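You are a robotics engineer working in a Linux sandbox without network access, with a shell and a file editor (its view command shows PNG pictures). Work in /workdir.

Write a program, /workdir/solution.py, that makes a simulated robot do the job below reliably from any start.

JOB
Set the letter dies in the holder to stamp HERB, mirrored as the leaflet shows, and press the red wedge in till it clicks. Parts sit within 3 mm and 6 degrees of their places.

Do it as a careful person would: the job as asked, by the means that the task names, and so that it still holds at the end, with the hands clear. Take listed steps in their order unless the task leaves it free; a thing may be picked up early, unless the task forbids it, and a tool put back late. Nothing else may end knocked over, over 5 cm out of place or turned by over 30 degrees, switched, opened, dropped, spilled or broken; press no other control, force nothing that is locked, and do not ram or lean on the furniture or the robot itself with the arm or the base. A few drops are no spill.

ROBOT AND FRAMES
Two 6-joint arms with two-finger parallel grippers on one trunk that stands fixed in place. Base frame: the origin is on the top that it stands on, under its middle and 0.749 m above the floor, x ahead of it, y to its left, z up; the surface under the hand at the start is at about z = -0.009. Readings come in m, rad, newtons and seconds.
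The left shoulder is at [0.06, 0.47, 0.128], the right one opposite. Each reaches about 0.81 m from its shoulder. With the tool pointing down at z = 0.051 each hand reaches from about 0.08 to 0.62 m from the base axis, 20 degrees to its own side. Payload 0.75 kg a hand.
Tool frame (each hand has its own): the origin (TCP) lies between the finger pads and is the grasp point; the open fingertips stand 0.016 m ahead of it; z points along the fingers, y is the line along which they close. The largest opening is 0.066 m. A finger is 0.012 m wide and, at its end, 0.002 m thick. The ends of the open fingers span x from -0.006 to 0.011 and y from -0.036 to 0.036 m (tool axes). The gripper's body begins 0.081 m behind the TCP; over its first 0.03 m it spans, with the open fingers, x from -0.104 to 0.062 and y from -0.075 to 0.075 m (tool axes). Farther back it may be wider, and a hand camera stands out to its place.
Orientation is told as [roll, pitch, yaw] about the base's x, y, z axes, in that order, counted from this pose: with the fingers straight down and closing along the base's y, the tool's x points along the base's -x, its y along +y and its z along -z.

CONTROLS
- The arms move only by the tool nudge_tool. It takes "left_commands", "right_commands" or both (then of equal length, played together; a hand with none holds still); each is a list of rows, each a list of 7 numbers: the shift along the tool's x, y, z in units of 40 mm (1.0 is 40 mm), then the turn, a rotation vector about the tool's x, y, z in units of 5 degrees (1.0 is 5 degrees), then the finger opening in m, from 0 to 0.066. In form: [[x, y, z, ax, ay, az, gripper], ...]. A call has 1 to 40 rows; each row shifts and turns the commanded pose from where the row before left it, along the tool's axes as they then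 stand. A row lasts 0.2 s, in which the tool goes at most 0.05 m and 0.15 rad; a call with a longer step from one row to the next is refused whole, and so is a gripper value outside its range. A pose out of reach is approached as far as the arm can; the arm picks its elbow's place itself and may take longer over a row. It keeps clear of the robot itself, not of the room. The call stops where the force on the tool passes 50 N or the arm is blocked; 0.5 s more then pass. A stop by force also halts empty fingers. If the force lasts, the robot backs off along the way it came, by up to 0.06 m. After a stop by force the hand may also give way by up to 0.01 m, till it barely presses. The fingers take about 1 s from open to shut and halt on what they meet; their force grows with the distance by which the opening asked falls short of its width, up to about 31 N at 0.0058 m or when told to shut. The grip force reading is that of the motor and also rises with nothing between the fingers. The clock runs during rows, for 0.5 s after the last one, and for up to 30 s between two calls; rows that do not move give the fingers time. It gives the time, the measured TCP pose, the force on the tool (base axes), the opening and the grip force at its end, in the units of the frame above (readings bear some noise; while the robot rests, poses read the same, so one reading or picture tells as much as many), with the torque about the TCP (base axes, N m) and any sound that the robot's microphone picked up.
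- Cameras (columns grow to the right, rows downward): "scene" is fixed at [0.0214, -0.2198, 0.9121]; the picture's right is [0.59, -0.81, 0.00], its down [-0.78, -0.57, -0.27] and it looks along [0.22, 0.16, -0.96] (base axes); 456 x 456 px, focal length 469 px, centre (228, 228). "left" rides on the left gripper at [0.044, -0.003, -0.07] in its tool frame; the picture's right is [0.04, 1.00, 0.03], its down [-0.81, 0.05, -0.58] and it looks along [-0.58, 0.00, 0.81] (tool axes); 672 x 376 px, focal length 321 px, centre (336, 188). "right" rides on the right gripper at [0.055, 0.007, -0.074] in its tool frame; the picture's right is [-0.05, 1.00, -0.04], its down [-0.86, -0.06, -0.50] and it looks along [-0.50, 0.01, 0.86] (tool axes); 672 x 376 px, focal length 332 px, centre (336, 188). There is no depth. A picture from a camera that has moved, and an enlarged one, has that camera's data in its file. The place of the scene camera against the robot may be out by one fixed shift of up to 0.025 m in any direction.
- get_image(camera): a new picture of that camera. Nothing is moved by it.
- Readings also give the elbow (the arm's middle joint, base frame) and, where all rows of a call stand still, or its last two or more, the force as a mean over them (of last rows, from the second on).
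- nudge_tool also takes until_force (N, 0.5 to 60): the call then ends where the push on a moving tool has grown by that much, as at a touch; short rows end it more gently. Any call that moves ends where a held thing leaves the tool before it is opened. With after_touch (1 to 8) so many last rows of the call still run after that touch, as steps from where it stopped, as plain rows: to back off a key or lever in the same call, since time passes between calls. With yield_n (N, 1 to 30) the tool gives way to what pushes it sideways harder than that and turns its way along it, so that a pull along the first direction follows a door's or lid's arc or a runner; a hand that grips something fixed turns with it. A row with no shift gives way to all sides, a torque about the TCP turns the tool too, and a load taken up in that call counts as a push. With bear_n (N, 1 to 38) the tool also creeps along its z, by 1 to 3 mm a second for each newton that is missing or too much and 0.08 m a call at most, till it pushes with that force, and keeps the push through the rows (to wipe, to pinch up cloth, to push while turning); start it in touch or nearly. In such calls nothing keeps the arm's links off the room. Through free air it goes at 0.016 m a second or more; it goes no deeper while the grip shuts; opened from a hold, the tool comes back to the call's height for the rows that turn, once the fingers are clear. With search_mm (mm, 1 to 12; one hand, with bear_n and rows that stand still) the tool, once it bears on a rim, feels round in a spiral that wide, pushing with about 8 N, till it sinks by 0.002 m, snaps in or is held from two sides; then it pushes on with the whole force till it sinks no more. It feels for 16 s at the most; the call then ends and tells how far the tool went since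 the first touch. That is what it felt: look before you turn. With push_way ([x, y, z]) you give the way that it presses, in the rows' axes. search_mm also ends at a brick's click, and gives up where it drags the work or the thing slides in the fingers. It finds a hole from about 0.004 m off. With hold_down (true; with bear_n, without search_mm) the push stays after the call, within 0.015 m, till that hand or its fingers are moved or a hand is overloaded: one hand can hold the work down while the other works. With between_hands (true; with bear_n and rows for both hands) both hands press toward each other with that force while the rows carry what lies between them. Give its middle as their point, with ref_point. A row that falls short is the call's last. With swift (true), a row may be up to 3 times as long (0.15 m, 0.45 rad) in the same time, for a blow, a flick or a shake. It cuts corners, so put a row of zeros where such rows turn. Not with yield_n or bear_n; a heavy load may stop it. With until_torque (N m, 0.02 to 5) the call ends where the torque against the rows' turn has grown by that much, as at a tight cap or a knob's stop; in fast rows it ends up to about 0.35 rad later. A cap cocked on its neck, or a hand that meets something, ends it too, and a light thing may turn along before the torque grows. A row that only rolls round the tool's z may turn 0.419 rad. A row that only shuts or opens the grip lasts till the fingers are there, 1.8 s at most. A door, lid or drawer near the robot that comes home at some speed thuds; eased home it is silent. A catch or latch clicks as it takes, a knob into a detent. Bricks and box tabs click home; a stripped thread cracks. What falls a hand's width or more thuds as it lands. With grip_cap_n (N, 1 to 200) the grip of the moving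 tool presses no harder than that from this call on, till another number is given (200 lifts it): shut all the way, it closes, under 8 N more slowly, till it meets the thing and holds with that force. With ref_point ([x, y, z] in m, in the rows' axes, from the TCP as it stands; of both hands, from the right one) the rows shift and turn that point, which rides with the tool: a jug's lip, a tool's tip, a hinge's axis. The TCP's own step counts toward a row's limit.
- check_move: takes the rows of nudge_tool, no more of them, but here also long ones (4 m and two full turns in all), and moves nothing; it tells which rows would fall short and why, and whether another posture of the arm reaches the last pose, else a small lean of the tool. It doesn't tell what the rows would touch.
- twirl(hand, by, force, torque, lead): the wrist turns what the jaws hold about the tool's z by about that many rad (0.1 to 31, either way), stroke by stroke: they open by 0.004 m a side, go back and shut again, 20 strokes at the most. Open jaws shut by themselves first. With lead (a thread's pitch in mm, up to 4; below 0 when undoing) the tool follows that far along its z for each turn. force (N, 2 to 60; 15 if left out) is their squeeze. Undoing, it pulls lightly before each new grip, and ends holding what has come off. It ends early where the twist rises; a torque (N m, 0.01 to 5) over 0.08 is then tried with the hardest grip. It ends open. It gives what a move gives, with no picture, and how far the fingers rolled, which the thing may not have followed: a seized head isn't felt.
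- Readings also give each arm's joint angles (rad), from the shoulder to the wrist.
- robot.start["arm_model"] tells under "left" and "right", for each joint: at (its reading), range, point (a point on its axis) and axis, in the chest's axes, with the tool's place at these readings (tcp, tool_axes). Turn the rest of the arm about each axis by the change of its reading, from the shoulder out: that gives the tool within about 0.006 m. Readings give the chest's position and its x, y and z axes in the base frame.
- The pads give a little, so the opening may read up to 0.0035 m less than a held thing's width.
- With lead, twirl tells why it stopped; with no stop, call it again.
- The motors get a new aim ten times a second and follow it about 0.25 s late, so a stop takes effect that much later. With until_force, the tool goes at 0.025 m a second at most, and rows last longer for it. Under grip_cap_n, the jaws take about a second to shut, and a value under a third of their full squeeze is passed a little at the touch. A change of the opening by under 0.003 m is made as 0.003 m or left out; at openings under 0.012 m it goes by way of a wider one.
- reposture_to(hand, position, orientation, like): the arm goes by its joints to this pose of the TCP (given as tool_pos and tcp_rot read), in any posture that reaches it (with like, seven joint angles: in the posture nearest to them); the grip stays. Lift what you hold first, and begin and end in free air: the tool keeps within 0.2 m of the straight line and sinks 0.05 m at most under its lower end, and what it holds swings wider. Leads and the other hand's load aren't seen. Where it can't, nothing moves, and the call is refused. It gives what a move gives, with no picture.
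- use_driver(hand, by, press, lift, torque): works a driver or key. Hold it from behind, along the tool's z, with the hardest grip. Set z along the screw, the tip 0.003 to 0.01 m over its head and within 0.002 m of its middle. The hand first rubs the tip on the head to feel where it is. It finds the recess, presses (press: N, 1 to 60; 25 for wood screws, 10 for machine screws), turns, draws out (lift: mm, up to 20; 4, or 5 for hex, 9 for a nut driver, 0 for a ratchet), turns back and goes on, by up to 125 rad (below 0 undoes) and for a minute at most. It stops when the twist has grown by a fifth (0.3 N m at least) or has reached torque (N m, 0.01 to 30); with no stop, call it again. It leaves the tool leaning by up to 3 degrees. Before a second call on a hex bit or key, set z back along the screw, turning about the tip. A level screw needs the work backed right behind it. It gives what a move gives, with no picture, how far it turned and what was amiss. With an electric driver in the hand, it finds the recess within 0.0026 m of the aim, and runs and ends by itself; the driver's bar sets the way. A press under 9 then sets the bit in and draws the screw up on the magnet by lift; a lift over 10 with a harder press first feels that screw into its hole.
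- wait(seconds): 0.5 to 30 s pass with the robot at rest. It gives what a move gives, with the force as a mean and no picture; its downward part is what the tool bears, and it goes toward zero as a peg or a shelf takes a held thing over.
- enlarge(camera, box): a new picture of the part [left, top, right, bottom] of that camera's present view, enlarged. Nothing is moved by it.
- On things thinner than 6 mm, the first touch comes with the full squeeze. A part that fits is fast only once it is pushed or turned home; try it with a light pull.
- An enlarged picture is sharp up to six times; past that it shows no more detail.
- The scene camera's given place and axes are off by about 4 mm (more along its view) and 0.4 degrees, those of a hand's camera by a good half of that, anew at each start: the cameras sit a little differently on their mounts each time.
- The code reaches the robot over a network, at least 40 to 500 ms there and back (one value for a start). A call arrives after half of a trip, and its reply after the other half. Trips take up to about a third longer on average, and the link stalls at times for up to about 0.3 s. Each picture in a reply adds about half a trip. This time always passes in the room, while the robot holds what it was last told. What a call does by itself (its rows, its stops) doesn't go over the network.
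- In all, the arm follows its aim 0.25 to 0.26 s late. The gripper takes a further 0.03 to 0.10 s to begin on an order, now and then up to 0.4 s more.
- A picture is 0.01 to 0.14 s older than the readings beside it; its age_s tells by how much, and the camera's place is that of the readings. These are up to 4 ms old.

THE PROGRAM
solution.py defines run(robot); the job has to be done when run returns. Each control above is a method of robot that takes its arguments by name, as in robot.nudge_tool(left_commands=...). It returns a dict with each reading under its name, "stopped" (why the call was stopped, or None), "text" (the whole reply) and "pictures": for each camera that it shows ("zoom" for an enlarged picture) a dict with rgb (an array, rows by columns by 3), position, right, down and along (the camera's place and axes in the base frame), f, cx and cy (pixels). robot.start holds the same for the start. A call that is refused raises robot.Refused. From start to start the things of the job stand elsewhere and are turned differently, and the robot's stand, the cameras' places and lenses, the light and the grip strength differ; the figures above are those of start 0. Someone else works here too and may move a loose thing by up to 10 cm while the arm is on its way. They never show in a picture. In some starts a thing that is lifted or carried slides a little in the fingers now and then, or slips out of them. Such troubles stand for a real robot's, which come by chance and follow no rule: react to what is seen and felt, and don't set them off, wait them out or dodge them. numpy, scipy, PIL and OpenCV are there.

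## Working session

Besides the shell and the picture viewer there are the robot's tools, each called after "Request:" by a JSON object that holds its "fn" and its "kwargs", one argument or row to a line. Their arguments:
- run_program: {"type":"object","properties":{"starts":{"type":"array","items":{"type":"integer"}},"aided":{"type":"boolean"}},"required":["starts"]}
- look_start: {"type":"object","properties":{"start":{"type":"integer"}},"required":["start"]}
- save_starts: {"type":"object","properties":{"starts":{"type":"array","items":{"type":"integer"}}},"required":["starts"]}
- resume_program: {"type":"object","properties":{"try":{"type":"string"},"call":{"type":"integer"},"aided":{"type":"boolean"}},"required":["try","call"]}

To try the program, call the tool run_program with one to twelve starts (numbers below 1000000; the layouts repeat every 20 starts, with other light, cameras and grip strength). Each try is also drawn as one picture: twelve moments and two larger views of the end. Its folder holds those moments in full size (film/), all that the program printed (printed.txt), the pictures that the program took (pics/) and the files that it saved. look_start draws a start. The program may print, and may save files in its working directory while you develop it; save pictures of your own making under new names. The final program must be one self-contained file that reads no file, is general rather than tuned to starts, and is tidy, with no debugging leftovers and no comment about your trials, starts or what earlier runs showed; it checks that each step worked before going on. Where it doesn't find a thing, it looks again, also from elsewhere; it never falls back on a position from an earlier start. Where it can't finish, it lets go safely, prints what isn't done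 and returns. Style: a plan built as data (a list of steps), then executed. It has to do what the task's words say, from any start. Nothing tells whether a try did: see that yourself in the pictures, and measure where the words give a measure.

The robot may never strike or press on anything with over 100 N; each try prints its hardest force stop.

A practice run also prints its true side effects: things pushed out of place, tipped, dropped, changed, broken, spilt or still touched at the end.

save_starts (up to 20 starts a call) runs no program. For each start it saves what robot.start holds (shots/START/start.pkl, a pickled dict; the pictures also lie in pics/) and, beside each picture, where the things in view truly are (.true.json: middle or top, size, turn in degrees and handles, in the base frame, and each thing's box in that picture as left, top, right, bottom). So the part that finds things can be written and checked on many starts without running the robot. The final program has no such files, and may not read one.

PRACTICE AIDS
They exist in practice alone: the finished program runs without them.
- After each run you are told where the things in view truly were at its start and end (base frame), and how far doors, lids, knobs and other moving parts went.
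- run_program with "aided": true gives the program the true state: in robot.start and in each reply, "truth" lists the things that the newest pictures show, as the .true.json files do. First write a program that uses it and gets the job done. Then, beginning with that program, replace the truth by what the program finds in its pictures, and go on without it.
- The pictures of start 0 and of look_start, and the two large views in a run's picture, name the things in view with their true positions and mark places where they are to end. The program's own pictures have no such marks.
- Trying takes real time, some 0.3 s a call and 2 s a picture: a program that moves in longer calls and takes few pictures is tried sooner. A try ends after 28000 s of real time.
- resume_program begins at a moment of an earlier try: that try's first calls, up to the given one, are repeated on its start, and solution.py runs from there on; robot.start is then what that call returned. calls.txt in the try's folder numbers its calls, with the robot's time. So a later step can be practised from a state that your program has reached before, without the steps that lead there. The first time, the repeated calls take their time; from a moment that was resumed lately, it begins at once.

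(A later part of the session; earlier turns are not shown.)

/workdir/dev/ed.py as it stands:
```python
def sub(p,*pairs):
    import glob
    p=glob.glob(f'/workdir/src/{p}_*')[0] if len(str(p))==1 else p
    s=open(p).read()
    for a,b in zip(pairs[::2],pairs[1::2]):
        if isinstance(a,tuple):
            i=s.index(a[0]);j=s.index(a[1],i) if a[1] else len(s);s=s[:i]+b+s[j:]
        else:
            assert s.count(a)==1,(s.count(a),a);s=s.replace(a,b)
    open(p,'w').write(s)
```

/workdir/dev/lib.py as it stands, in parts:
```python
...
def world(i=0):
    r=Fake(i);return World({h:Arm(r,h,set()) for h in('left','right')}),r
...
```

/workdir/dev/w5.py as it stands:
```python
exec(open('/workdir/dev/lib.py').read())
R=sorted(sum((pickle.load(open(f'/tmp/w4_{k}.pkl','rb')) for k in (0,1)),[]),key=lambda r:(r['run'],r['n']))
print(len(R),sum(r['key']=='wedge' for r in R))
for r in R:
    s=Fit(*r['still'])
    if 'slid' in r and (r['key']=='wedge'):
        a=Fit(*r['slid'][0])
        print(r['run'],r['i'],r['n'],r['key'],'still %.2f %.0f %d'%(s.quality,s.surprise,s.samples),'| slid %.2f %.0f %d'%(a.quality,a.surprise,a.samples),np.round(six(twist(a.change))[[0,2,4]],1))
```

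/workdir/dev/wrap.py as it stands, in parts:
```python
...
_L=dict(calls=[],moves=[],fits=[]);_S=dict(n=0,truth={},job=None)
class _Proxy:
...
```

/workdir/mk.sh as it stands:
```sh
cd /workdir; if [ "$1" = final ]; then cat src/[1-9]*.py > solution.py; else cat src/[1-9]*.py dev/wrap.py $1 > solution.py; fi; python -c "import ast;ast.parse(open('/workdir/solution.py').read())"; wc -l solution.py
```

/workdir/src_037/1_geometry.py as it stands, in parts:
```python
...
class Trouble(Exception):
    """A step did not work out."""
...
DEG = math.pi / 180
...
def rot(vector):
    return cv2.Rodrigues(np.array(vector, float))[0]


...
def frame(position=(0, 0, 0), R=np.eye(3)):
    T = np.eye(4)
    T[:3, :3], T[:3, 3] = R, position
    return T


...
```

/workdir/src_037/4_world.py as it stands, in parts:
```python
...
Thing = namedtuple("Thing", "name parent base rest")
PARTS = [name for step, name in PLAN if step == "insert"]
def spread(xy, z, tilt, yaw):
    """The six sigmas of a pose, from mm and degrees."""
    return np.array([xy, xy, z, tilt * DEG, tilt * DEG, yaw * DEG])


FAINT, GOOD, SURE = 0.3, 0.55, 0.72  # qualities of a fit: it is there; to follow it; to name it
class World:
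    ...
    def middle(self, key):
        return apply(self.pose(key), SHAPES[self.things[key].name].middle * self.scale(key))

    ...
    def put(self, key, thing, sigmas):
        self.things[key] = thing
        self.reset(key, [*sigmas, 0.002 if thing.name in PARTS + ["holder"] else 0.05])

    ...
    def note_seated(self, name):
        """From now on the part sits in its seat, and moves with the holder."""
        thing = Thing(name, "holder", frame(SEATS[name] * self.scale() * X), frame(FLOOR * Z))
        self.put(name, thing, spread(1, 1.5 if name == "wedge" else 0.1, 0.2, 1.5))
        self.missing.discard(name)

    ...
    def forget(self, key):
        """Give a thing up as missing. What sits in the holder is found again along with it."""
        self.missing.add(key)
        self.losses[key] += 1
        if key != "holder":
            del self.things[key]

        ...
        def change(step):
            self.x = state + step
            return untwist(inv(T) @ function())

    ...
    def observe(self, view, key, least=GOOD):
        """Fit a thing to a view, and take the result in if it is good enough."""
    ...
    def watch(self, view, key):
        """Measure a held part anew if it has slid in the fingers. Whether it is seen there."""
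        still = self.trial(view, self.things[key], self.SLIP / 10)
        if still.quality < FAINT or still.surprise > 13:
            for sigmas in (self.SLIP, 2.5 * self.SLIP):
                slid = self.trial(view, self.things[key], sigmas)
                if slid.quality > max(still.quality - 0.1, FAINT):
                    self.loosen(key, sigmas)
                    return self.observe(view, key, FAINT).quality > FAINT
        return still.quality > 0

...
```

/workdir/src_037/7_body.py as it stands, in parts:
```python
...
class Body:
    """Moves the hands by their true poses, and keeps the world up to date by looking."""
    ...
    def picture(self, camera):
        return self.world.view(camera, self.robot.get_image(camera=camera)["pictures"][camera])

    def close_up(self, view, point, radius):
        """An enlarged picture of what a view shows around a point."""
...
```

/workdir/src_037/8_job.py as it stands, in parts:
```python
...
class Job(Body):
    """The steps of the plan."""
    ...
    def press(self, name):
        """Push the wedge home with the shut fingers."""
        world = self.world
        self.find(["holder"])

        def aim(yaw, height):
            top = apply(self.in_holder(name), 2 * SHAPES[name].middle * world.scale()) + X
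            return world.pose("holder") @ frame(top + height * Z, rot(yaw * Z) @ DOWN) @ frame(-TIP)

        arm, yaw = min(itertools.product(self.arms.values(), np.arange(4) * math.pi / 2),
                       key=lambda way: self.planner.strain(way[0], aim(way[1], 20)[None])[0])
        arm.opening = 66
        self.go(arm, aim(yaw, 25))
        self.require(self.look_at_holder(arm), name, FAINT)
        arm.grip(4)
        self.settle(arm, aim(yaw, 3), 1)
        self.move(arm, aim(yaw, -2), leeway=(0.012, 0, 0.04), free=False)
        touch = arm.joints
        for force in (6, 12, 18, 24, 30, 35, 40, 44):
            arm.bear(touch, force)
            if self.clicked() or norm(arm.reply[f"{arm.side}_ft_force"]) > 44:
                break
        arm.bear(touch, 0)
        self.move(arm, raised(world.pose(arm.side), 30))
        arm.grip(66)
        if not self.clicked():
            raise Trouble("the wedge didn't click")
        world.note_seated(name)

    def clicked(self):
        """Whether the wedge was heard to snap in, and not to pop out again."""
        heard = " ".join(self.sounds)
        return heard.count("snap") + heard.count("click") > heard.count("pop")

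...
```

View /workdir/pics/a.png

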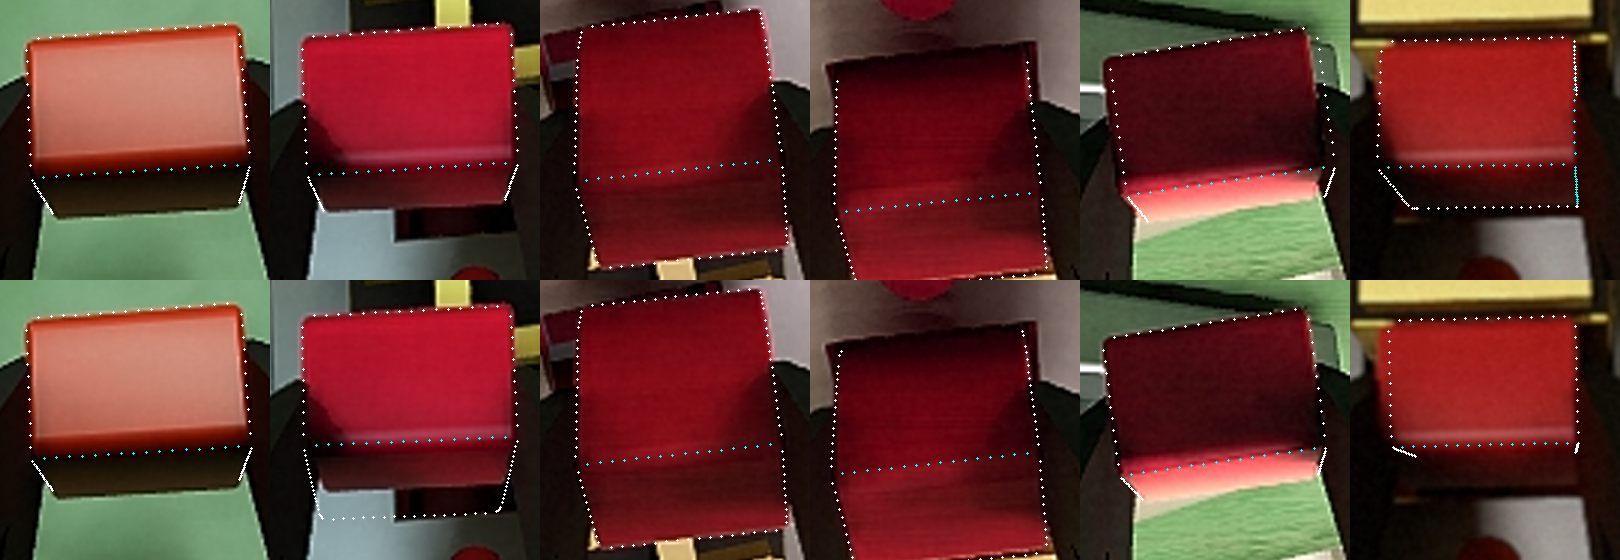

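```bash
cd /workdir && sed -i "s/if 'slid' in r and (r\['key'\]=='wedge'):/if 'slid' in r and r['key']!='wedge' and (s.quality<FAINT or s.surprise>13):/" dev/w5.py && python dev/w5.py | sed 's/_start/_/'
```

```text
737 127
028_113 10 99 E still 0.78 19 153 | slid 0.78 2 153 [ 0.7 -1.3 -0.9]
029_111 5 68 R still 0.80 21 149 | slid 0.83 2 149 [ 1.5 -1.  -4.2]
029_119 13 118 H still -0.58 2 166 | slid 0.63 8 168 [-2.6 -5.1  8.2]
029_123 9 96 E still 0.22 15 166 | slid 0.75 3 166 [ 0.2 -3.2 -3.1]
029_123 13 123 H still -0.42 11 166 | slid 0.64 12 179 [-3.4 -5.9  9.3]
029_129 1 35 B still 0.76 50 144 | slid 0.80 2 144 [ 1.4 -2.4 -4.3]
029_130 5 64 R still 0.85 33 148 | slid 0.88 3 148 [ 1.  -1.5 -4.4]
030_131 1 37 B still 0.44 30 144 | slid 0.45 2 144 [ 0.5 -1.8 -2.6]
030_131 5 65 R still 0.86 24 148 | slid 0.88 3 148 [ 0.4 -2.1 -2.4]
030_133 5 73 R still -0.30 6 148 | slid 0.73 10 148 [ 1.3 -3.6 -2.9]
030_134 15 136 H still 0.82 18 166 | slid 0.82 1 166 [ 1.1 -1.2 -3.1]
030_136 1 35 B still 0.82 26 157 | slid 0.86 5 134 [-3.2 -2.3  7.4]
030_139 2 37 B still 0.85 20 149 | slid 0.85 2 149 [-0.5 -1.7  0.1]
030_139 9 88 E still 0.79 39 158 | slid 0.80 5 158 [ 0.7 -2.1 -2.9]
030_139 13 120 H still 0.77 20 168 | slid 0.77 2 168 [ 1.  -1.9 -2.1]
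031_2142 1 34 B still 0.80 30 144 | slid 0.83 1 144 [-0.7 -2.   2.8]
031_2143 1 37 B still 0.85 72 144 | slid 0.86 3 144 [-1.2 -3.3  3.1]
031_2147 17 173 H still 0.88 14 160 | slid 0.88 1 160 [-0.6 -1.   0.2]
031_2151 1 66 B still 0.48 29 145 | slid 0.52 3 145 [-0.7 -1.9  0.2]
031_2151 2 69 B still 0.58 20 146 | slid 0.57 3 146 [ 0.3  2.  -0.1]
031_2151 10 123 E still 0.81 18 153 | slid 0.82 3 153 [ 1.3 -0.5 -0.8]
031_2151 13 151 H still 0.92 26 166 | slid 0.92 4 166 [ 1.4  0.5 -0.3]
031_2151 14 154 H still 0.90 36 166 | slid 0.90 9 166 [-0.9 -0.7  0.1]
032_2146 3 51 B still 0.70 27 127 | slid 0.74 2 127 [ 0.1 -3.1 -0.1]
035_127881 5 71 R still 0.81 19 148 | slid 0.82 2 148 [ 1.6 -0.9 -2.9]
035_50014 6 97 B still 0.79 24 144 | slid 0.81 2 144 [-0.9 -2.   2.4]
036_136 5 68 R still 0.86 28 148 | slid 0.90 2 148 [ 1.4 -1.7 -4.4]
036_2143 1 38 B still 0.83 47 144 | slid 0.83 2 144 [-0.4 -2.6  1.8]
036_2143 5 65 R still 0.82 49 150 | slid 0.84 3 150 [ 1.8 -2.6 -4.5]
036_50014 8 107 R still 0.68 44 148 | slid 0.88 4 148 [ 2.3 -2.1 -7.1]
039_820361 13 135 H still 0.70 16 168 | slid 0.72 2 168 [ 0.9 -1.3 -2.3]
```

```bash
cd /workdir && python - <<'E'
exec(open('/workdir/dev/ed.py').read())
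sub(4,'''        """Measure a held part anew if it has slid in the fingers. Whether it is seen there."""
''','''        """Measure a held part anew if it has slid in the fingers. Whether it is seen there.
        A shaded flank makes the plain wedge look turned, so its outline has to have moved too."""
''','''                if slid.quality > max(still.quality - 0.1, FAINT):
''','''                shaded = key == "wedge" and still.quality > 0 and norm(slid.change[3:]) > 5 * DEG
                if slid.quality > max(still.quality - 0.1, FAINT) and not shaded:
''')
sub(8,'''        if not self.clicked():
            raise Trouble("the wedge didn't click")
''','''        if not self.clicked():
            world.forget(name)  # it may be caught on the rim
            raise Trouble("the wedge didn't click")
''')
E
cat > dev/x_resume.py <<'E'
_pi=_Proxy.__init__
def pi(s,r):
    _pi(s,r);s.start=dict(r.start,pictures={h:r.get_image(camera=h)['pictures'][h] for h in('left','right','scene')});_L['start']=s.start
_Proxy.__init__=pi
_ji=Job.__init__
def ji(s,r):
    _ji(s,r)
    for n in PARTS: s.world.losses[n]=1
Job.__init__=ji
_fd=Body.find
def fd(s,names): return _fd(s,['holder'] if len(names)>2 else names)
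Body.find=fd
E
sh mk.sh dev/x_resume.py; sed -n 370,380p runs/038_start820361/calls.txt
```

```text
1718 solution.py
370 696.1 s nudge_tool
371 701.3 s nudge_tool
372 703.7 s nudge_tool
373 706.0 s nudge_tool
374 707.2 s nudge_tool
375 708.8 s nudge_tool
376 714.1 s nudge_tool
377 719.3 s nudge_tool
378 719.4 s get_image
379 722.4 s nudge_tool
380 724.2 s nudge_tool
```

Request:
{"fn": "resume_program", "kwargs": {
  "try": "038_start820361",
  "call": 376,
  "aided": true
}}

```text
start 820361: the program ran to its end; ended at 5153 s after 1781 calls; force stops 0; side effects: none; picture: runs/044_start820361/film.png
truly, at the start (base frame, m): letter b die middle [0.282, 0.154, 0.006], turned -93.0 degrees; letter r die middle [0.459, -0.047, 0.006], turned 162.0 degrees; letter e die middle [0.379, -0.171, 0.006], turned -81.0 degrees; letter h die middle [0.168, 0.001, 0.006], turned -169.0 degrees; locking wedge middle [0.414, 0.084, -0.001], turned -132.0 degrees; die holder middle [0.332, -0.02, 0.005], turned -105.0 degrees; letter l die middle [0.311, -0.249, 0.006], turned -108.0 degrees; letter a die middle [0.339, 0.191, 0.007], turned -56.0 degrees; letter s die middle [0.373, 0.256, 0.006], turned 117.0 degrees; herb soap bar middle [0.454, 0.298, 0.01], turned -106.0 degrees; leaflet middle [0.639, -0.077, 0.128], turned -90.0 degrees
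truly, at the end (base frame, m): letter b die middle [0.341, 0.013, 0.021], turned -105.0 degrees; letter r die middle [0.337, -0.004, 0.021], turned -105.0 degrees; letter e die middle [0.332, -0.02, 0.021], turned -105.0 degrees; letter h die middle [0.328, -0.037, 0.021], turned -105.0 degrees; locking wedge middle [0.323, -0.055, 0.029], turned -105.0 degrees; letter l die middle [0.311, -0.249, 0.006], turned -108.0 degrees; letter s die middle [0.373, 0.256, 0.006], turned 117.0 degrees; herb soap bar middle [0.454, 0.298, 0.01], turned -106.0 degrees; letter a die middle [0.339, 0.191, 0.007], turned -56.0 degrees
```

```bash
cd /workdir; grep -n -E "^>> (survey|insert|pick|set_|press|inspect|examine)|TROUBLE|Trouble|Not done|identify|Traceback|choose" runs/044_start820361/log.txt | cut -c1-150 | head -70; grep -c . runs/044_start820361/log.txt; grep Trouble: runs/044_start820361/log.txt | sort | uniq -c
```

```text
4:>> survey []
6:  = identify holder 0.69 [326.0 -71.4] up[0.0 0.0 1.0]
7:  = identify S 0.90 [372.9 238.5] up[0.0 0.0 1.0]
8:  = identify A 0.91 [340.4 175.2] up[0.0 0.0 1.0]
9:  = identify B 0.87 [348.5   7.4] up[0.0 0.0 1.0]
10:  = identify E 0.88 [340.2 -25.5] up[0.0 0.0 1.0]
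11:  = identify A -0.34 [ 358.8 -257.0] up[0.0 0.0 1.0]
12:  = identify E 0.40 [ 359.9 -255.4] up[-0.0 -1.0  0.0]
13:  = identify L 0.87 [ 315.0 -259.9] up[0.0 0.0 1.0]
26:  = identify wedge 0.74 [316.6 -45.9] up[0.0 0.0 1.0]
27:  = identify L 0.03 [296.7 -15.9] up[0.0 0.0 1.0]
28:  = identify R 0.63 [307.2  12.1] up[-0.0 -1.0  0.0]
29:  = identify H 0.63 [301.0  -4.1] up[-0.0  1.0 -0.2]
40:  = identify holder 0.49 [322.6 -47.9] up[0.0 0.0 1.0]
41:  = identify L 0.91 [ 305.9 -189.9] up[0.0 0.0 1.0]
50:  = identify holder 0.70 [315.3 -47.5] up[0.0 0.0 1.0]
51:  = identify L -0.05 [311.9  24.7] up[0.0 0.0 1.0]
52:  = identify H 0.58 [310.6  36.7] up[-0.0  0.0 -1.0]
53:  = identify H 0.63 [308.7  26.7] up[-0.0  1.0 -0.2]
61:  = identify holder 0.64 [328.4 -61.0] up[0.0 0.0 1.0]
62:  = identify A 0.11 [329.6  36.0] up[0.0 0.0 1.0]
63:  = identify H 0.36 [327.9  40.1] up[1.0 0.0 0.0]
64:  = identify H 0.69 [341.5  32.2] up[ 0.3  0.8 -0.5]
71:  = identify wedge 0.32 [323.2 -63.6] up[1.0 0.0 0.0]
72:  = identify B -0.08 [328.3 157.2] up[0.0 0.0 1.0]
73:  = identify R 0.68 [326.9 155.6] up[-0.0  0.0 -1.0]
74:  = identify L -0.26 [164.4 358.3] up[0.0 0.0 1.0]
75:  = identify H 0.42 [157.5 354.3] up[-0.0  1.0  0.0]
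82:  = identify wedge 0.06 [330.3 -70.9] up[0.0 0.0 1.0]
90:  = identify L 0.08 [308.3 -20.4] up[0.0 0.0 1.0]
91:  = identify R 0.47 [307.2 -37.4] up[-0.0  0.0 -1.0]
92:  = identify R 0.55 [297.2 -46.6] up[-0.2  0.6 -0.7]
101:  = identify A 0.90 [334.6 214.1] up[0.0 0.0 1.0]
118:  = identify L 0.07 [307.6 -15.5] up[0.0 0.0 1.0]
119:  = identify R 0.49 [314.7  -0.4] up[-0.0 -1.0  0.0]
120:  = identify R 0.60 [310.1 -17.0] up[ 0.2 -1.0 -0.1]
129:  = identify wedge 0.01 [331.6 -86.3] up[1.0 0.0 0.0]
138:  = identify holder 0.65 [315.5 -69.6] up[0.0 0.0 1.0]
139:  = identify L 0.04 [311.5  -1.7] up[0.0 0.0 1.0]
140:  = identify H 0.55 [311.4  11.9] up[-0.0  0.0 -1.0]
141:  = identify H 0.62 [308.6   2.8] up[-0.0  1.0 -0.2]
142:  = identify A 0.89 [331.2 164.4] up[0.0 0.0 1.0]
150:  = identify holder 0.64 [323.1 -58.8] up[0.0 0.0 1.0]
151:  = identify A 0.05 [324.1  35.4] up[0.0 0.0 1.0]
152:  = identify H 0.37 [322.3  38.1] up[-0.0  0.0 -1.0]
153:  = identify H 0.69 [336.2  17.4] up[ 0.9 -0.1  0.4]
160:  = identify wedge 0.45 [320.8 -62.2] up[1.0 0.0 0.0]
161:  = identify S -0.12 [323.6 154.7] up[0.0 0.0 1.0]
162:  = identify R 0.67 [324.0 156.3] up[-0.0  0.0 -1.0]
163:  = identify R -0.17 [160.0 360.5] up[0.0 0.0 1.0]
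164:  = identify R 0.46 [155.1 356.4] up[-0.0 -1.0  0.0]
172:  = identify wedge -0.06 [335.7 -80.3] up[1.0 0.0 0.0]
180:  = identify L 0.13 [301.6 -46.1] up[0.0 0.0 1.0]
181:  = identify R 0.47 [305.6 -38.4] up[-0.0  0.0 -1.0]
182:  = identify H 0.56 [295.7 -47.4] up[-0.2  0.6 -0.7]
191:  = identify A 0.90 [333.7 212.5] up[0.0 0.0 1.0]
192:!! TROUBLE in survey not found: holder
193:Trouble: not found: holder
196:>> survey []
212:  = identify L 0.05 [308.7 -11.5] up[0.0 0.0 1.0]
213:  = identify R 0.46 [315.1   2.3] up[-0.0  1.0  0.0]
214:  = identify R 0.63 [310.5 -14.3] up[ 0.2 -1.0 -0.1]
223:  = identify holder 0.48 [318.4 -71.0] up[0.0 0.0 1.0]
232:  = identify holder 0.65 [316.5 -68.9] up[0.0 0.0 1.0]
233:  = identify L -0.02 [312.9  -1.4] up[0.0 0.0 1.0]
234:  = identify H 0.55 [312.8  12.1] up[-0.0  0.0 -1.0]
235:  = identify H 0.63 [310.0   7.0] up[-0.0  1.0  0.0]
236:  = identify A 0.89 [333.3 165.6] up[0.0 0.0 1.0]
244:  = identify holder 0.66 [323.4 -61.0] up[0.0 0.0 1.0]
245:  = identify A -0.02 [342.7  31.6] up[0.0 0.0 1.0]
4490
     24 Trouble: not found: holder
```

View /workdir/runs/044_start820361/film.png

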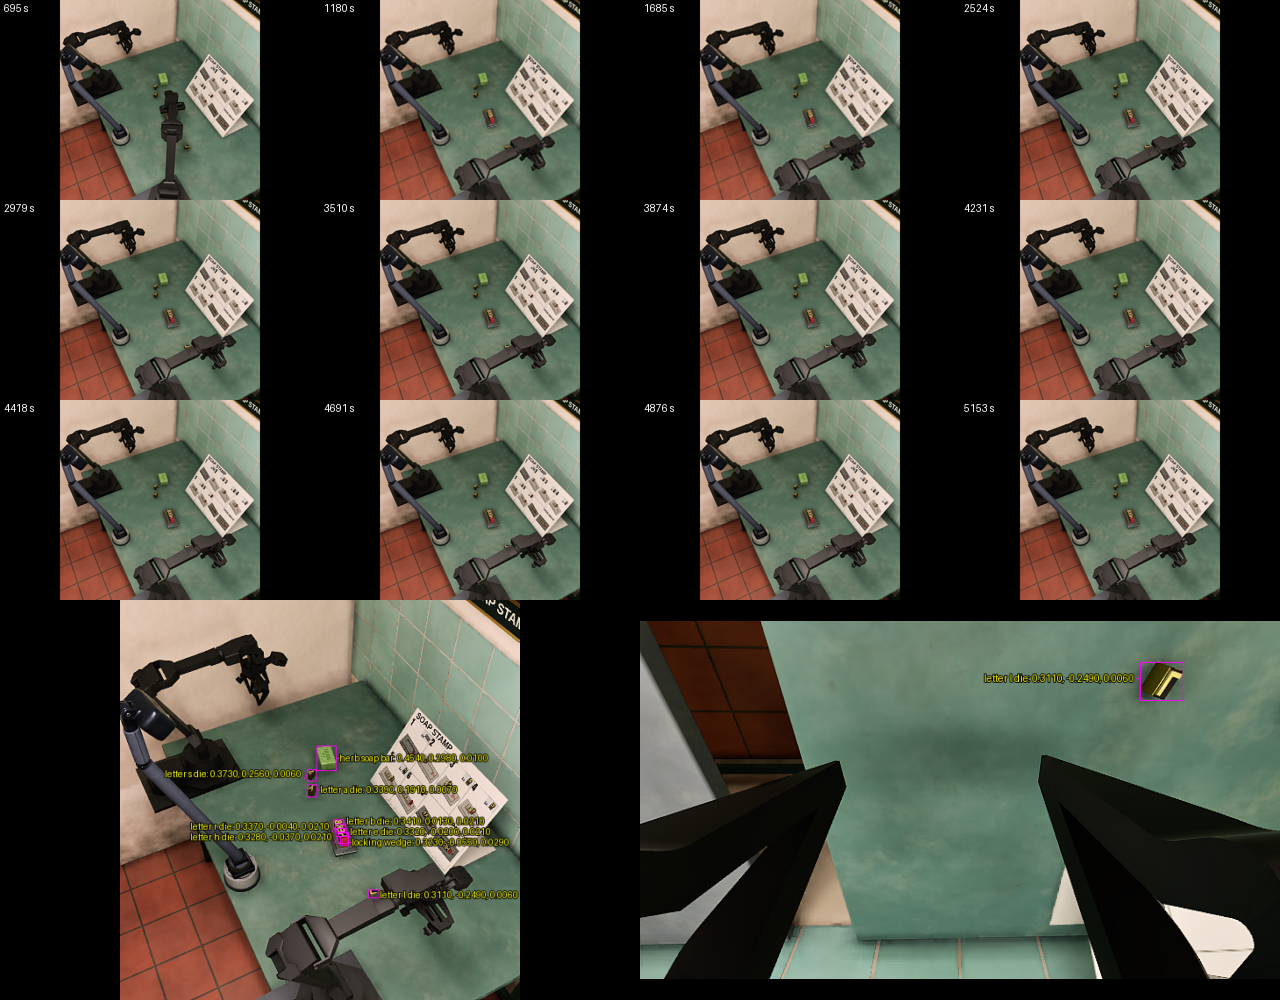

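```bash
cd /workdir && rm -f runs/044_start820361/data.pkl; cat > dev/x_resume.py <<'E'
_pi=_Proxy.__init__
def pi(s,r):
    _pi(s,r);s.start=dict(r.start,pictures={h:r.get_image(camera=h)['pictures'][h] for h in('left','right','scene')});_L['start']=s.start
_Proxy.__init__=pi
_ji=Job.__init__
def ji(s,r):
    _ji(s,r);w=s.world
    w.put('holder',Thing('holder','table',frame((332,-20,0),rot(-105*DEG*Z)),frame()),spread(4,0.1,0.2,2));w.missing.discard('holder')
    for n in PARTS: w.note_seated(n);s.done.add(('insert',n))
    z=s.close_up(s.picture('scene'),w.middle('holder'),110);w.observe(z,'holder')
Job.__init__=ji
_rc=Job.recover;_S['rec']=0
def rc(s):
    _S['rec']+=1
    if _S['rec']>5: raise RuntimeError('enough')
    return _rc(s)
Job.recover=rc
E
sh mk.sh dev/x_resume.py
```

```text
1723 solution.py
```

Request:
{"fn": "resume_program", "kwargs": {
  "try": "038_start820361",
  "call": 376,
  "aided": true
}}

```text
start 820361: the program ran to its end; ended at 1240 s after 256 calls; force stops 0; side effects: none; picture: runs/045_start820361/film.png
truly, at the start (base frame, m): letter b die middle [0.282, 0.154, 0.006], turned -93.0 degrees; letter r die middle [0.459, -0.047, 0.006], turned 162.0 degrees; letter e die middle [0.379, -0.171, 0.006], turned -81.0 degrees; letter h die middle [0.168, 0.001, 0.006], turned -169.0 degrees; locking wedge middle [0.414, 0.084, -0.001], turned -132.0 degrees; die holder middle [0.332, -0.02, 0.005], turned -105.0 degrees; letter l die middle [0.311, -0.249, 0.006], turned -108.0 degrees; letter a die middle [0.339, 0.191, 0.007], turned -56.0 degrees; letter s die middle [0.373, 0.256, 0.006], turned 117.0 degrees; herb soap bar middle [0.454, 0.298, 0.01], turned -106.0 degrees; leaflet middle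 [0.639, -0.077, 0.128], turned -90.0 degrees
truly, at the end (base frame, m): letter b die middle [0.341, 0.013, 0.021], turned -105.0 degrees; letter r die middle [0.337, -0.004, 0.021], turned -105.0 degrees; letter e die middle [0.332, -0.02, 0.021], turned -105.0 degrees; letter h die middle [0.327, -0.039, 0.021], turned -104.0 degrees; locking wedge middle [0.323, -0.055, 0.019], turned -103.0 degrees; letter l die middle [0.311, -0.249, 0.006], turned -108.0 degrees; letter s die middle [0.373, 0.256, 0.006], turned 117.0 degrees; herb soap bar middle [0.454, 0.298, 0.01], turned -106.0 degrees; letter a die middle [0.339, 0.191, 0.007], turned -56.0 degrees
```

```bash
cd /workdir; grep -n -E "^>> (survey|insert|pick|set_|press|inspect|examine)|TROUBLE|Trouble|Not done|identify|Traceback|choose|TEXT|fit . wedge" runs/045_start820361/log.txt | sed 's/  */ /g' | cut -c1-170 | head -90
```

```text
5:>> survey []
13: 7 fit r wedge 0.79 [-3.5 1.0 7.0 0.6 -0.7 -0.8] rel[-3.0 1.0 5.1 0.0 -0.1 -0.7] TRUE mid[-0.6 0.4 10.4] 0.0 22
15: = identify A 0.92 [338.6 197.1] up[0.0 0.0 1.0]
24: 10 fit r wedge 0.40 [ 0.4 -0.1 1.6 -0.1 -0.2 0.6] rel[-3.1 1.0 5.3 0.0 -0.1 -0.7] TRUE mid[-0.4 0.4 10.5] 0.0 22
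34: 13 fit l wedge 0.29 [ 0.5 -0.1 3.2 -0.0 -0.3 -0.1] rel[-3.1 1.0 5.3 0.0 -0.1 -0.7] TRUE mid[-0.4 0.4 10.5] 0.0 22
37: = identify L -0.28 [289.0 1.7] up[0.0 0.0 1.0]
45: 16 fit l wedge 0.44 [ 0.8 -0.6 2.6 -0.1 -0.1 -0.3] rel[-3.1 1.0 5.4 0.0 -0.1 -0.7] TRUE mid[-0.4 0.4 10.5] 0.0 22
47: = identify L 0.90 [ 311.0 -255.5] up[0.0 0.0 1.0]
49:>> press ['wedge']
57: 20 fit r wedge 0.49 [ 2.2 -0.6 5.5 0.1 -0.3 -0.1] rel[-3.1 1.0 5.4 0.0 -0.1 -0.7] TRUE mid[-0.4 0.4 10.5] 0.0 22
58: 20 fit r wedge 0.49 [ 2.2 -0.6 5.5 0.1 -0.3 -0.1] rel[-1.3 0.5 9.8 0.1 -0.1 -0.8] TRUE mid[-0.3 0.4 10.5] 0.0 22
74:!! TROUBLE in press the wedge didn't click
75:Trouble: the wedge didn't click
78:>> insert ['wedge']
83: 38 fit s wedge 0.74 [-2.1 0.8 8.5 0.1 -0.2 0.6] rel[-5.2 1.9 3.0 0.0 -0.1 0.6]
85: = identify S 0.90 [375.3 257.0] up[0.0 0.0 1.0]
87:>> pick ['wedge']
88: = choose_grasp right y[ 0.0 -1.0 0.0] z[-0.3 0.0 -1.0]
90: 42 fit r wedge 0.71 [ 5.1 -1.7 3.8 0.0 -0.3 -0.3] rel[-5.2 1.8 3.0 0.0 -0.1 0.6] TRUE mid[-0.4 0.4 10.5] 0.0 22
91:!! TROUBLE in pick wedge is not where it should be
92:!! TROUBLE in insert wedge is not where it should be
93:Trouble: wedge is not where it should be
98:>> insert ['wedge']
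152: = identify wedge 0.15 [ 340.6 -124.0] up[1.0 0.0 0.0]
153: = identify wedge 0.15 [ 340.6 -124.0] up[-1.0 0.0 0.0]
160: 80 fit s wedge 0.75 [-2.8 1.0 7.3 0.0 -0.2 0.7] rel[-5.3 1.8 3.1 0.0 -0.1 0.7]
162:>> pick ['wedge']
163: = choose_grasp right y[0.0 1.0 0.0] z[-0.3 0.0 -1.0]
165: 83 fit r wedge 0.85 [ 1.8 -1.2 3.8 -0.3 0.1 -1.0] rel[-3.6 1.2 5.6 -0.0 -0.0 -0.2] TRUE mid[-0.6 0.4 10.4] 0.0 22
167: 85 fit r wedge 0.69 [ 1.2 -0.2 2.7 0.0 0.5 -0.0] rel[-2.2 0.9 7.1 -0.0 -0.0 -0.1] TRUE mid[-0.5 0.4 10.4] 0.0 22
172: 90 fit r wedge 0.39 [-0.4 -0.8 -0.0 -0.5 -0.4 0.1] rel[-2.1 1.5 31.6 0.1 0.2 0.1] TRUE mid[-0.8 1.3 35.4] 0.0 22
173: = choose_target seat [323.6 -55.7 8.0] up[ 0.0 -0.0 1.0]
174:>> set_in ['wedge']
258:!! TROUBLE in set_in wedge doesn't enter the holder
259:!! TROUBLE in insert wedge doesn't enter the holder
260:Trouble: wedge doesn't enter the holder
265:>> set_down []
274:>> insert ['wedge']
275:>> pick ['wedge']
276: = choose_grasp right y[0.0 1.0 0.0] z[-0.3 0.0 -1.0]
278: 168 fit r wedge 0.90 [ 6.3 -0.2 1.7 0.3 -0.3 0.9] 
280: 170 fit r wedge 0.91 [-0.0 0.1 0.4 0.1 -0.1 0.1] 
286: 176 fit r wedge 0.89 [-0.3 0.2 -1.1 0.2 -0.2 -0.1] rel[ 5.1 -130.7 7.6 -0.4 -0.4 16.4] TRUE mid[ 4.2 -132.0 9.6] -163.0 1
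287: = choose_target seat [323.1 -56.2 7.9] up[ 0.0 -0.0 1.0]
288:>> set_in ['wedge']
289: TEXT 177 ['stopped in row 34 (right hand): the held thing left the tool; the commanded pose is now the measured one']
291:!! TROUBLE in set_in the right arm stopped: stopped in row 34 (right hand): the held thing left the tool; the commanded pose is now the measured one
292:!! TROUBLE in insert the right arm stopped: stopped in row 34 (right hand): the held thing left the tool; the commanded pose is now the measured one
293:Trouble: the right arm stopped: stopped in row 34 (right hand): the held thing left the tool; the commanded pose is now the measured one
299:>> insert ['wedge']
306: = identify wedge 0.92 [ 321.5 -140.8] up[1.0 0.0 0.0]
307: 185 fit l wedge 0.92 [-0.5 0.7 -0.5 2.3 -0.1 -0.1] 
308:>> examine ['wedge']
314: 189 fit r wedge 0.94 [-0.7 -1.8 1.0 0.3 -0.1 0.6] 
315:>> pick ['wedge']
316: = choose_grasp right y[ 0.0 -1.0 0.0] z[-1.0 0.0 -0.0]
318: 192 fit r wedge 0.96 [ 0.4 0.8 -0.2 -0.1 -0.2 -0.0] 
321: 195 fit r wedge 0.90 [ 0.3 0.2 0.3 -0.0 0.1 -0.0] 
325: 199 fit r wedge 0.93 [-1.4 -0.2 0.2 -0.3 -0.5 0.3] rel[ 92.7 15.7 15.3 -17.7 -89.2 -17.0] TRUE mid[81.2 21.1 4.6] -112.0 90
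326: = choose_target table [ 109.6 -126.0 -0.9] up[1.0 0.0 0.0]
327:>> set_down []
335:>> pick ['wedge']
336: = choose_grasp right y[0.0 1.0 0.0] z[-0.7 0.0 -0.7]
338: 210 fit r wedge 0.94 [ 1.9 -0.3 -1.9 0.3 -0.5 0.6] 
341: 213 fit r wedge 0.85 [-0.1 -0.0 -0.9 -0.3 -0.3 0.2] 
346: 218 fit r wedge 0.68 [ 0.5 0.1 -1.3 1.0 0.2 0.3] rel[ 127.6 -189.2 16.6 -34.2 -85.2 -33.1] TRUE mid[ 117.8 -181.3 4.6] 134.0 90
347: = choose_target seat [324.6 -56.7 7.2] up[0.0 0.0 1.0]
348:>> set_in ['wedge']
351: 221 fit r wedge 0.70 [-2.6 -0.3 -1.4 0.1 0.2 -0.9] rel[ 2.1 -2.9 43.1 -8.8 0.6 -1.3] TRUE mid[ 2.2 -1.0 45.6] 0.0 9
359: 224 fit r wedge 0.72 [ 0.6 -0.7 -1.2 0.1 0.7 0.3] rel[ 4.8 -2.4 16.1 -8.6 0.9 -0.1] TRUE mid[ 5.4 -1.2 18.5] 1.0 9
380: 235 fit r wedge 0.86 [-0.3 0.2 0.7 -0.2 -0.0 1.6] rel[-0.3 0.2 0.6 -0.1 -0.0 1.6] TRUE mid[-0.3 0.4 1.5] 2.0 0
381: 235 fit r wedge 0.76 [-0.1 0.0 0.0 -0.2 0.1 0.7] rel[-0.4 0.2 0.7 -0.1 0.0 2.3] TRUE mid[-0.3 0.4 1.5] 2.0 0
382:>> press ['wedge']
389: 237 fit r wedge 0.80 [ 0.8 -0.4 1.5 -0.0 -0.0 -1.4] rel[ 0.1 0.0 1.6 -0.1 0.0 1.1] TRUE mid[-0.3 0.4 1.5] 2.0 0
390: 237 fit r wedge 0.84 [ 0.4 -0.1 0.8 -0.0 -0.1 -0.5] rel[ 0.4 -0.1 2.2 -0.2 0.0 0.6] TRUE mid[-0.3 0.4 1.5] 2.0 0
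399: TEXT 246 ['heard: snap']
404:>> inspect []
412: 252 fit l wedge 0.67 [ 0.7 0.8 -0.9 0.1 0.2 1.9] rel[ 0.6 0.7 -0.7 0.0 0.1 1.8] TRUE mid[-0.3 0.4 0.5] 2.0 0
```

View /workdir/runs/045_start820361/film.png

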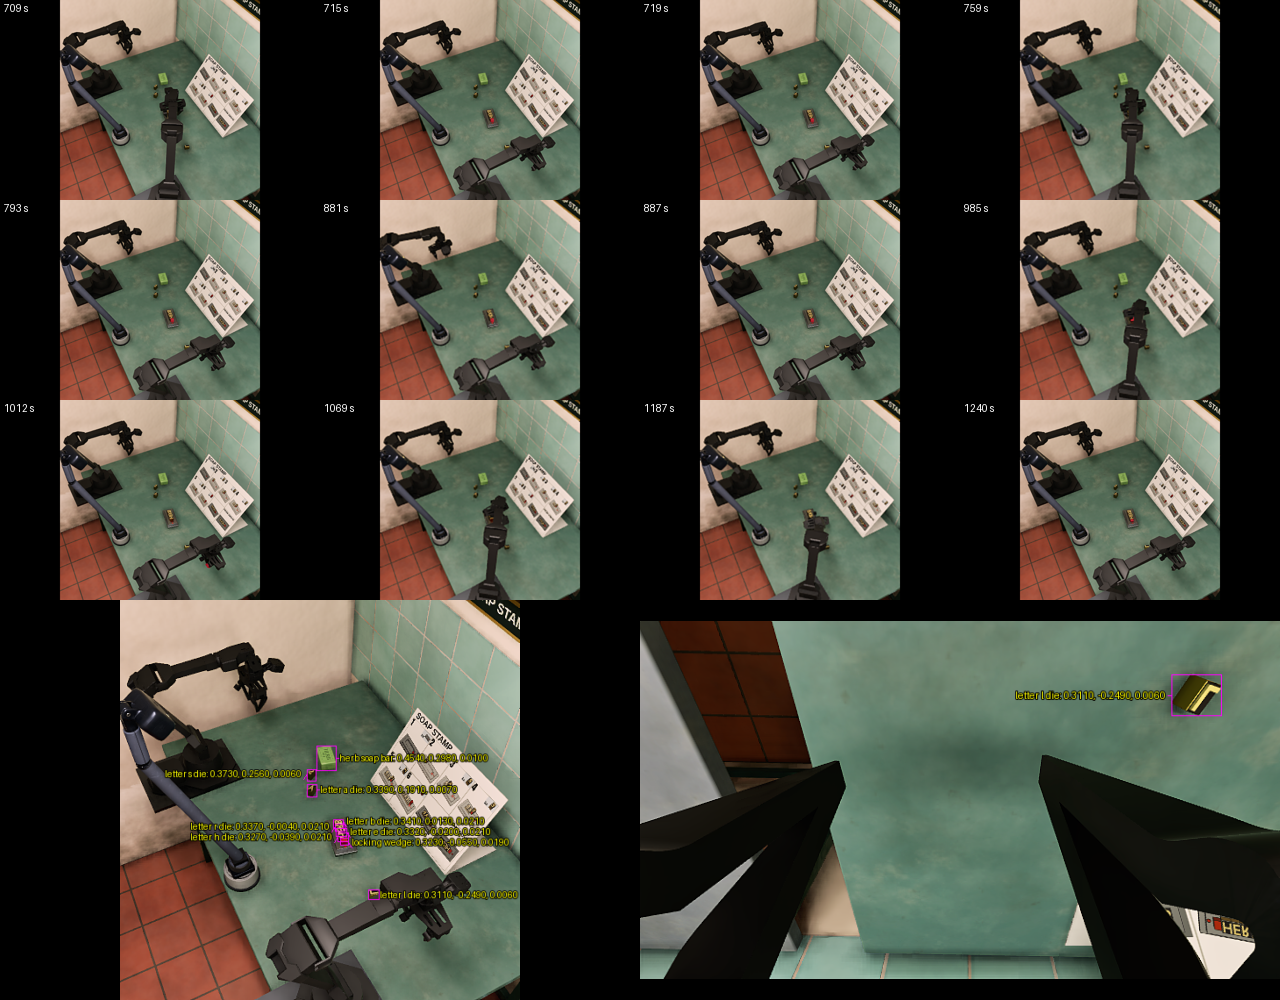

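```bash
cd /workdir && sh mk.sh final && awk 'length>100' solution.py | wc -l; diff solution.py runs/037_start30004/solution.py; grep -n -i -E "truth|open\(|pickle|debug" solution.py; python -m pyflakes solution.py 2>&1 | head -3; ls runs | tail -3; rm -rf src_046; cp -r src src_046
```

```text
1632 solution.py
0
793,794c793
<         """Measure a held part anew if it has slid in the fingers. Whether it is seen there.
<         A shaded flank makes the plain wedge look turned, so its outline has to have moved too."""
---
>         """Measure a held part anew if it has slid in the fingers. Whether it is seen there."""
799,800c798
<                 shaded = key == "wedge" and still.quality > 0 and norm(slid.change[3:]) > 5 * DEG
<                 if slid.quality > max(still.quality - 0.1, FAINT) and not shaded:
---
>                 if slid.quality > max(still.quality - 0.1, FAINT):
1595d1592
<             world.forget(name)  # it may be caught on the rim
python3.13: No module named pyflakes
043_start820361
044_start820361
045_start820361
```

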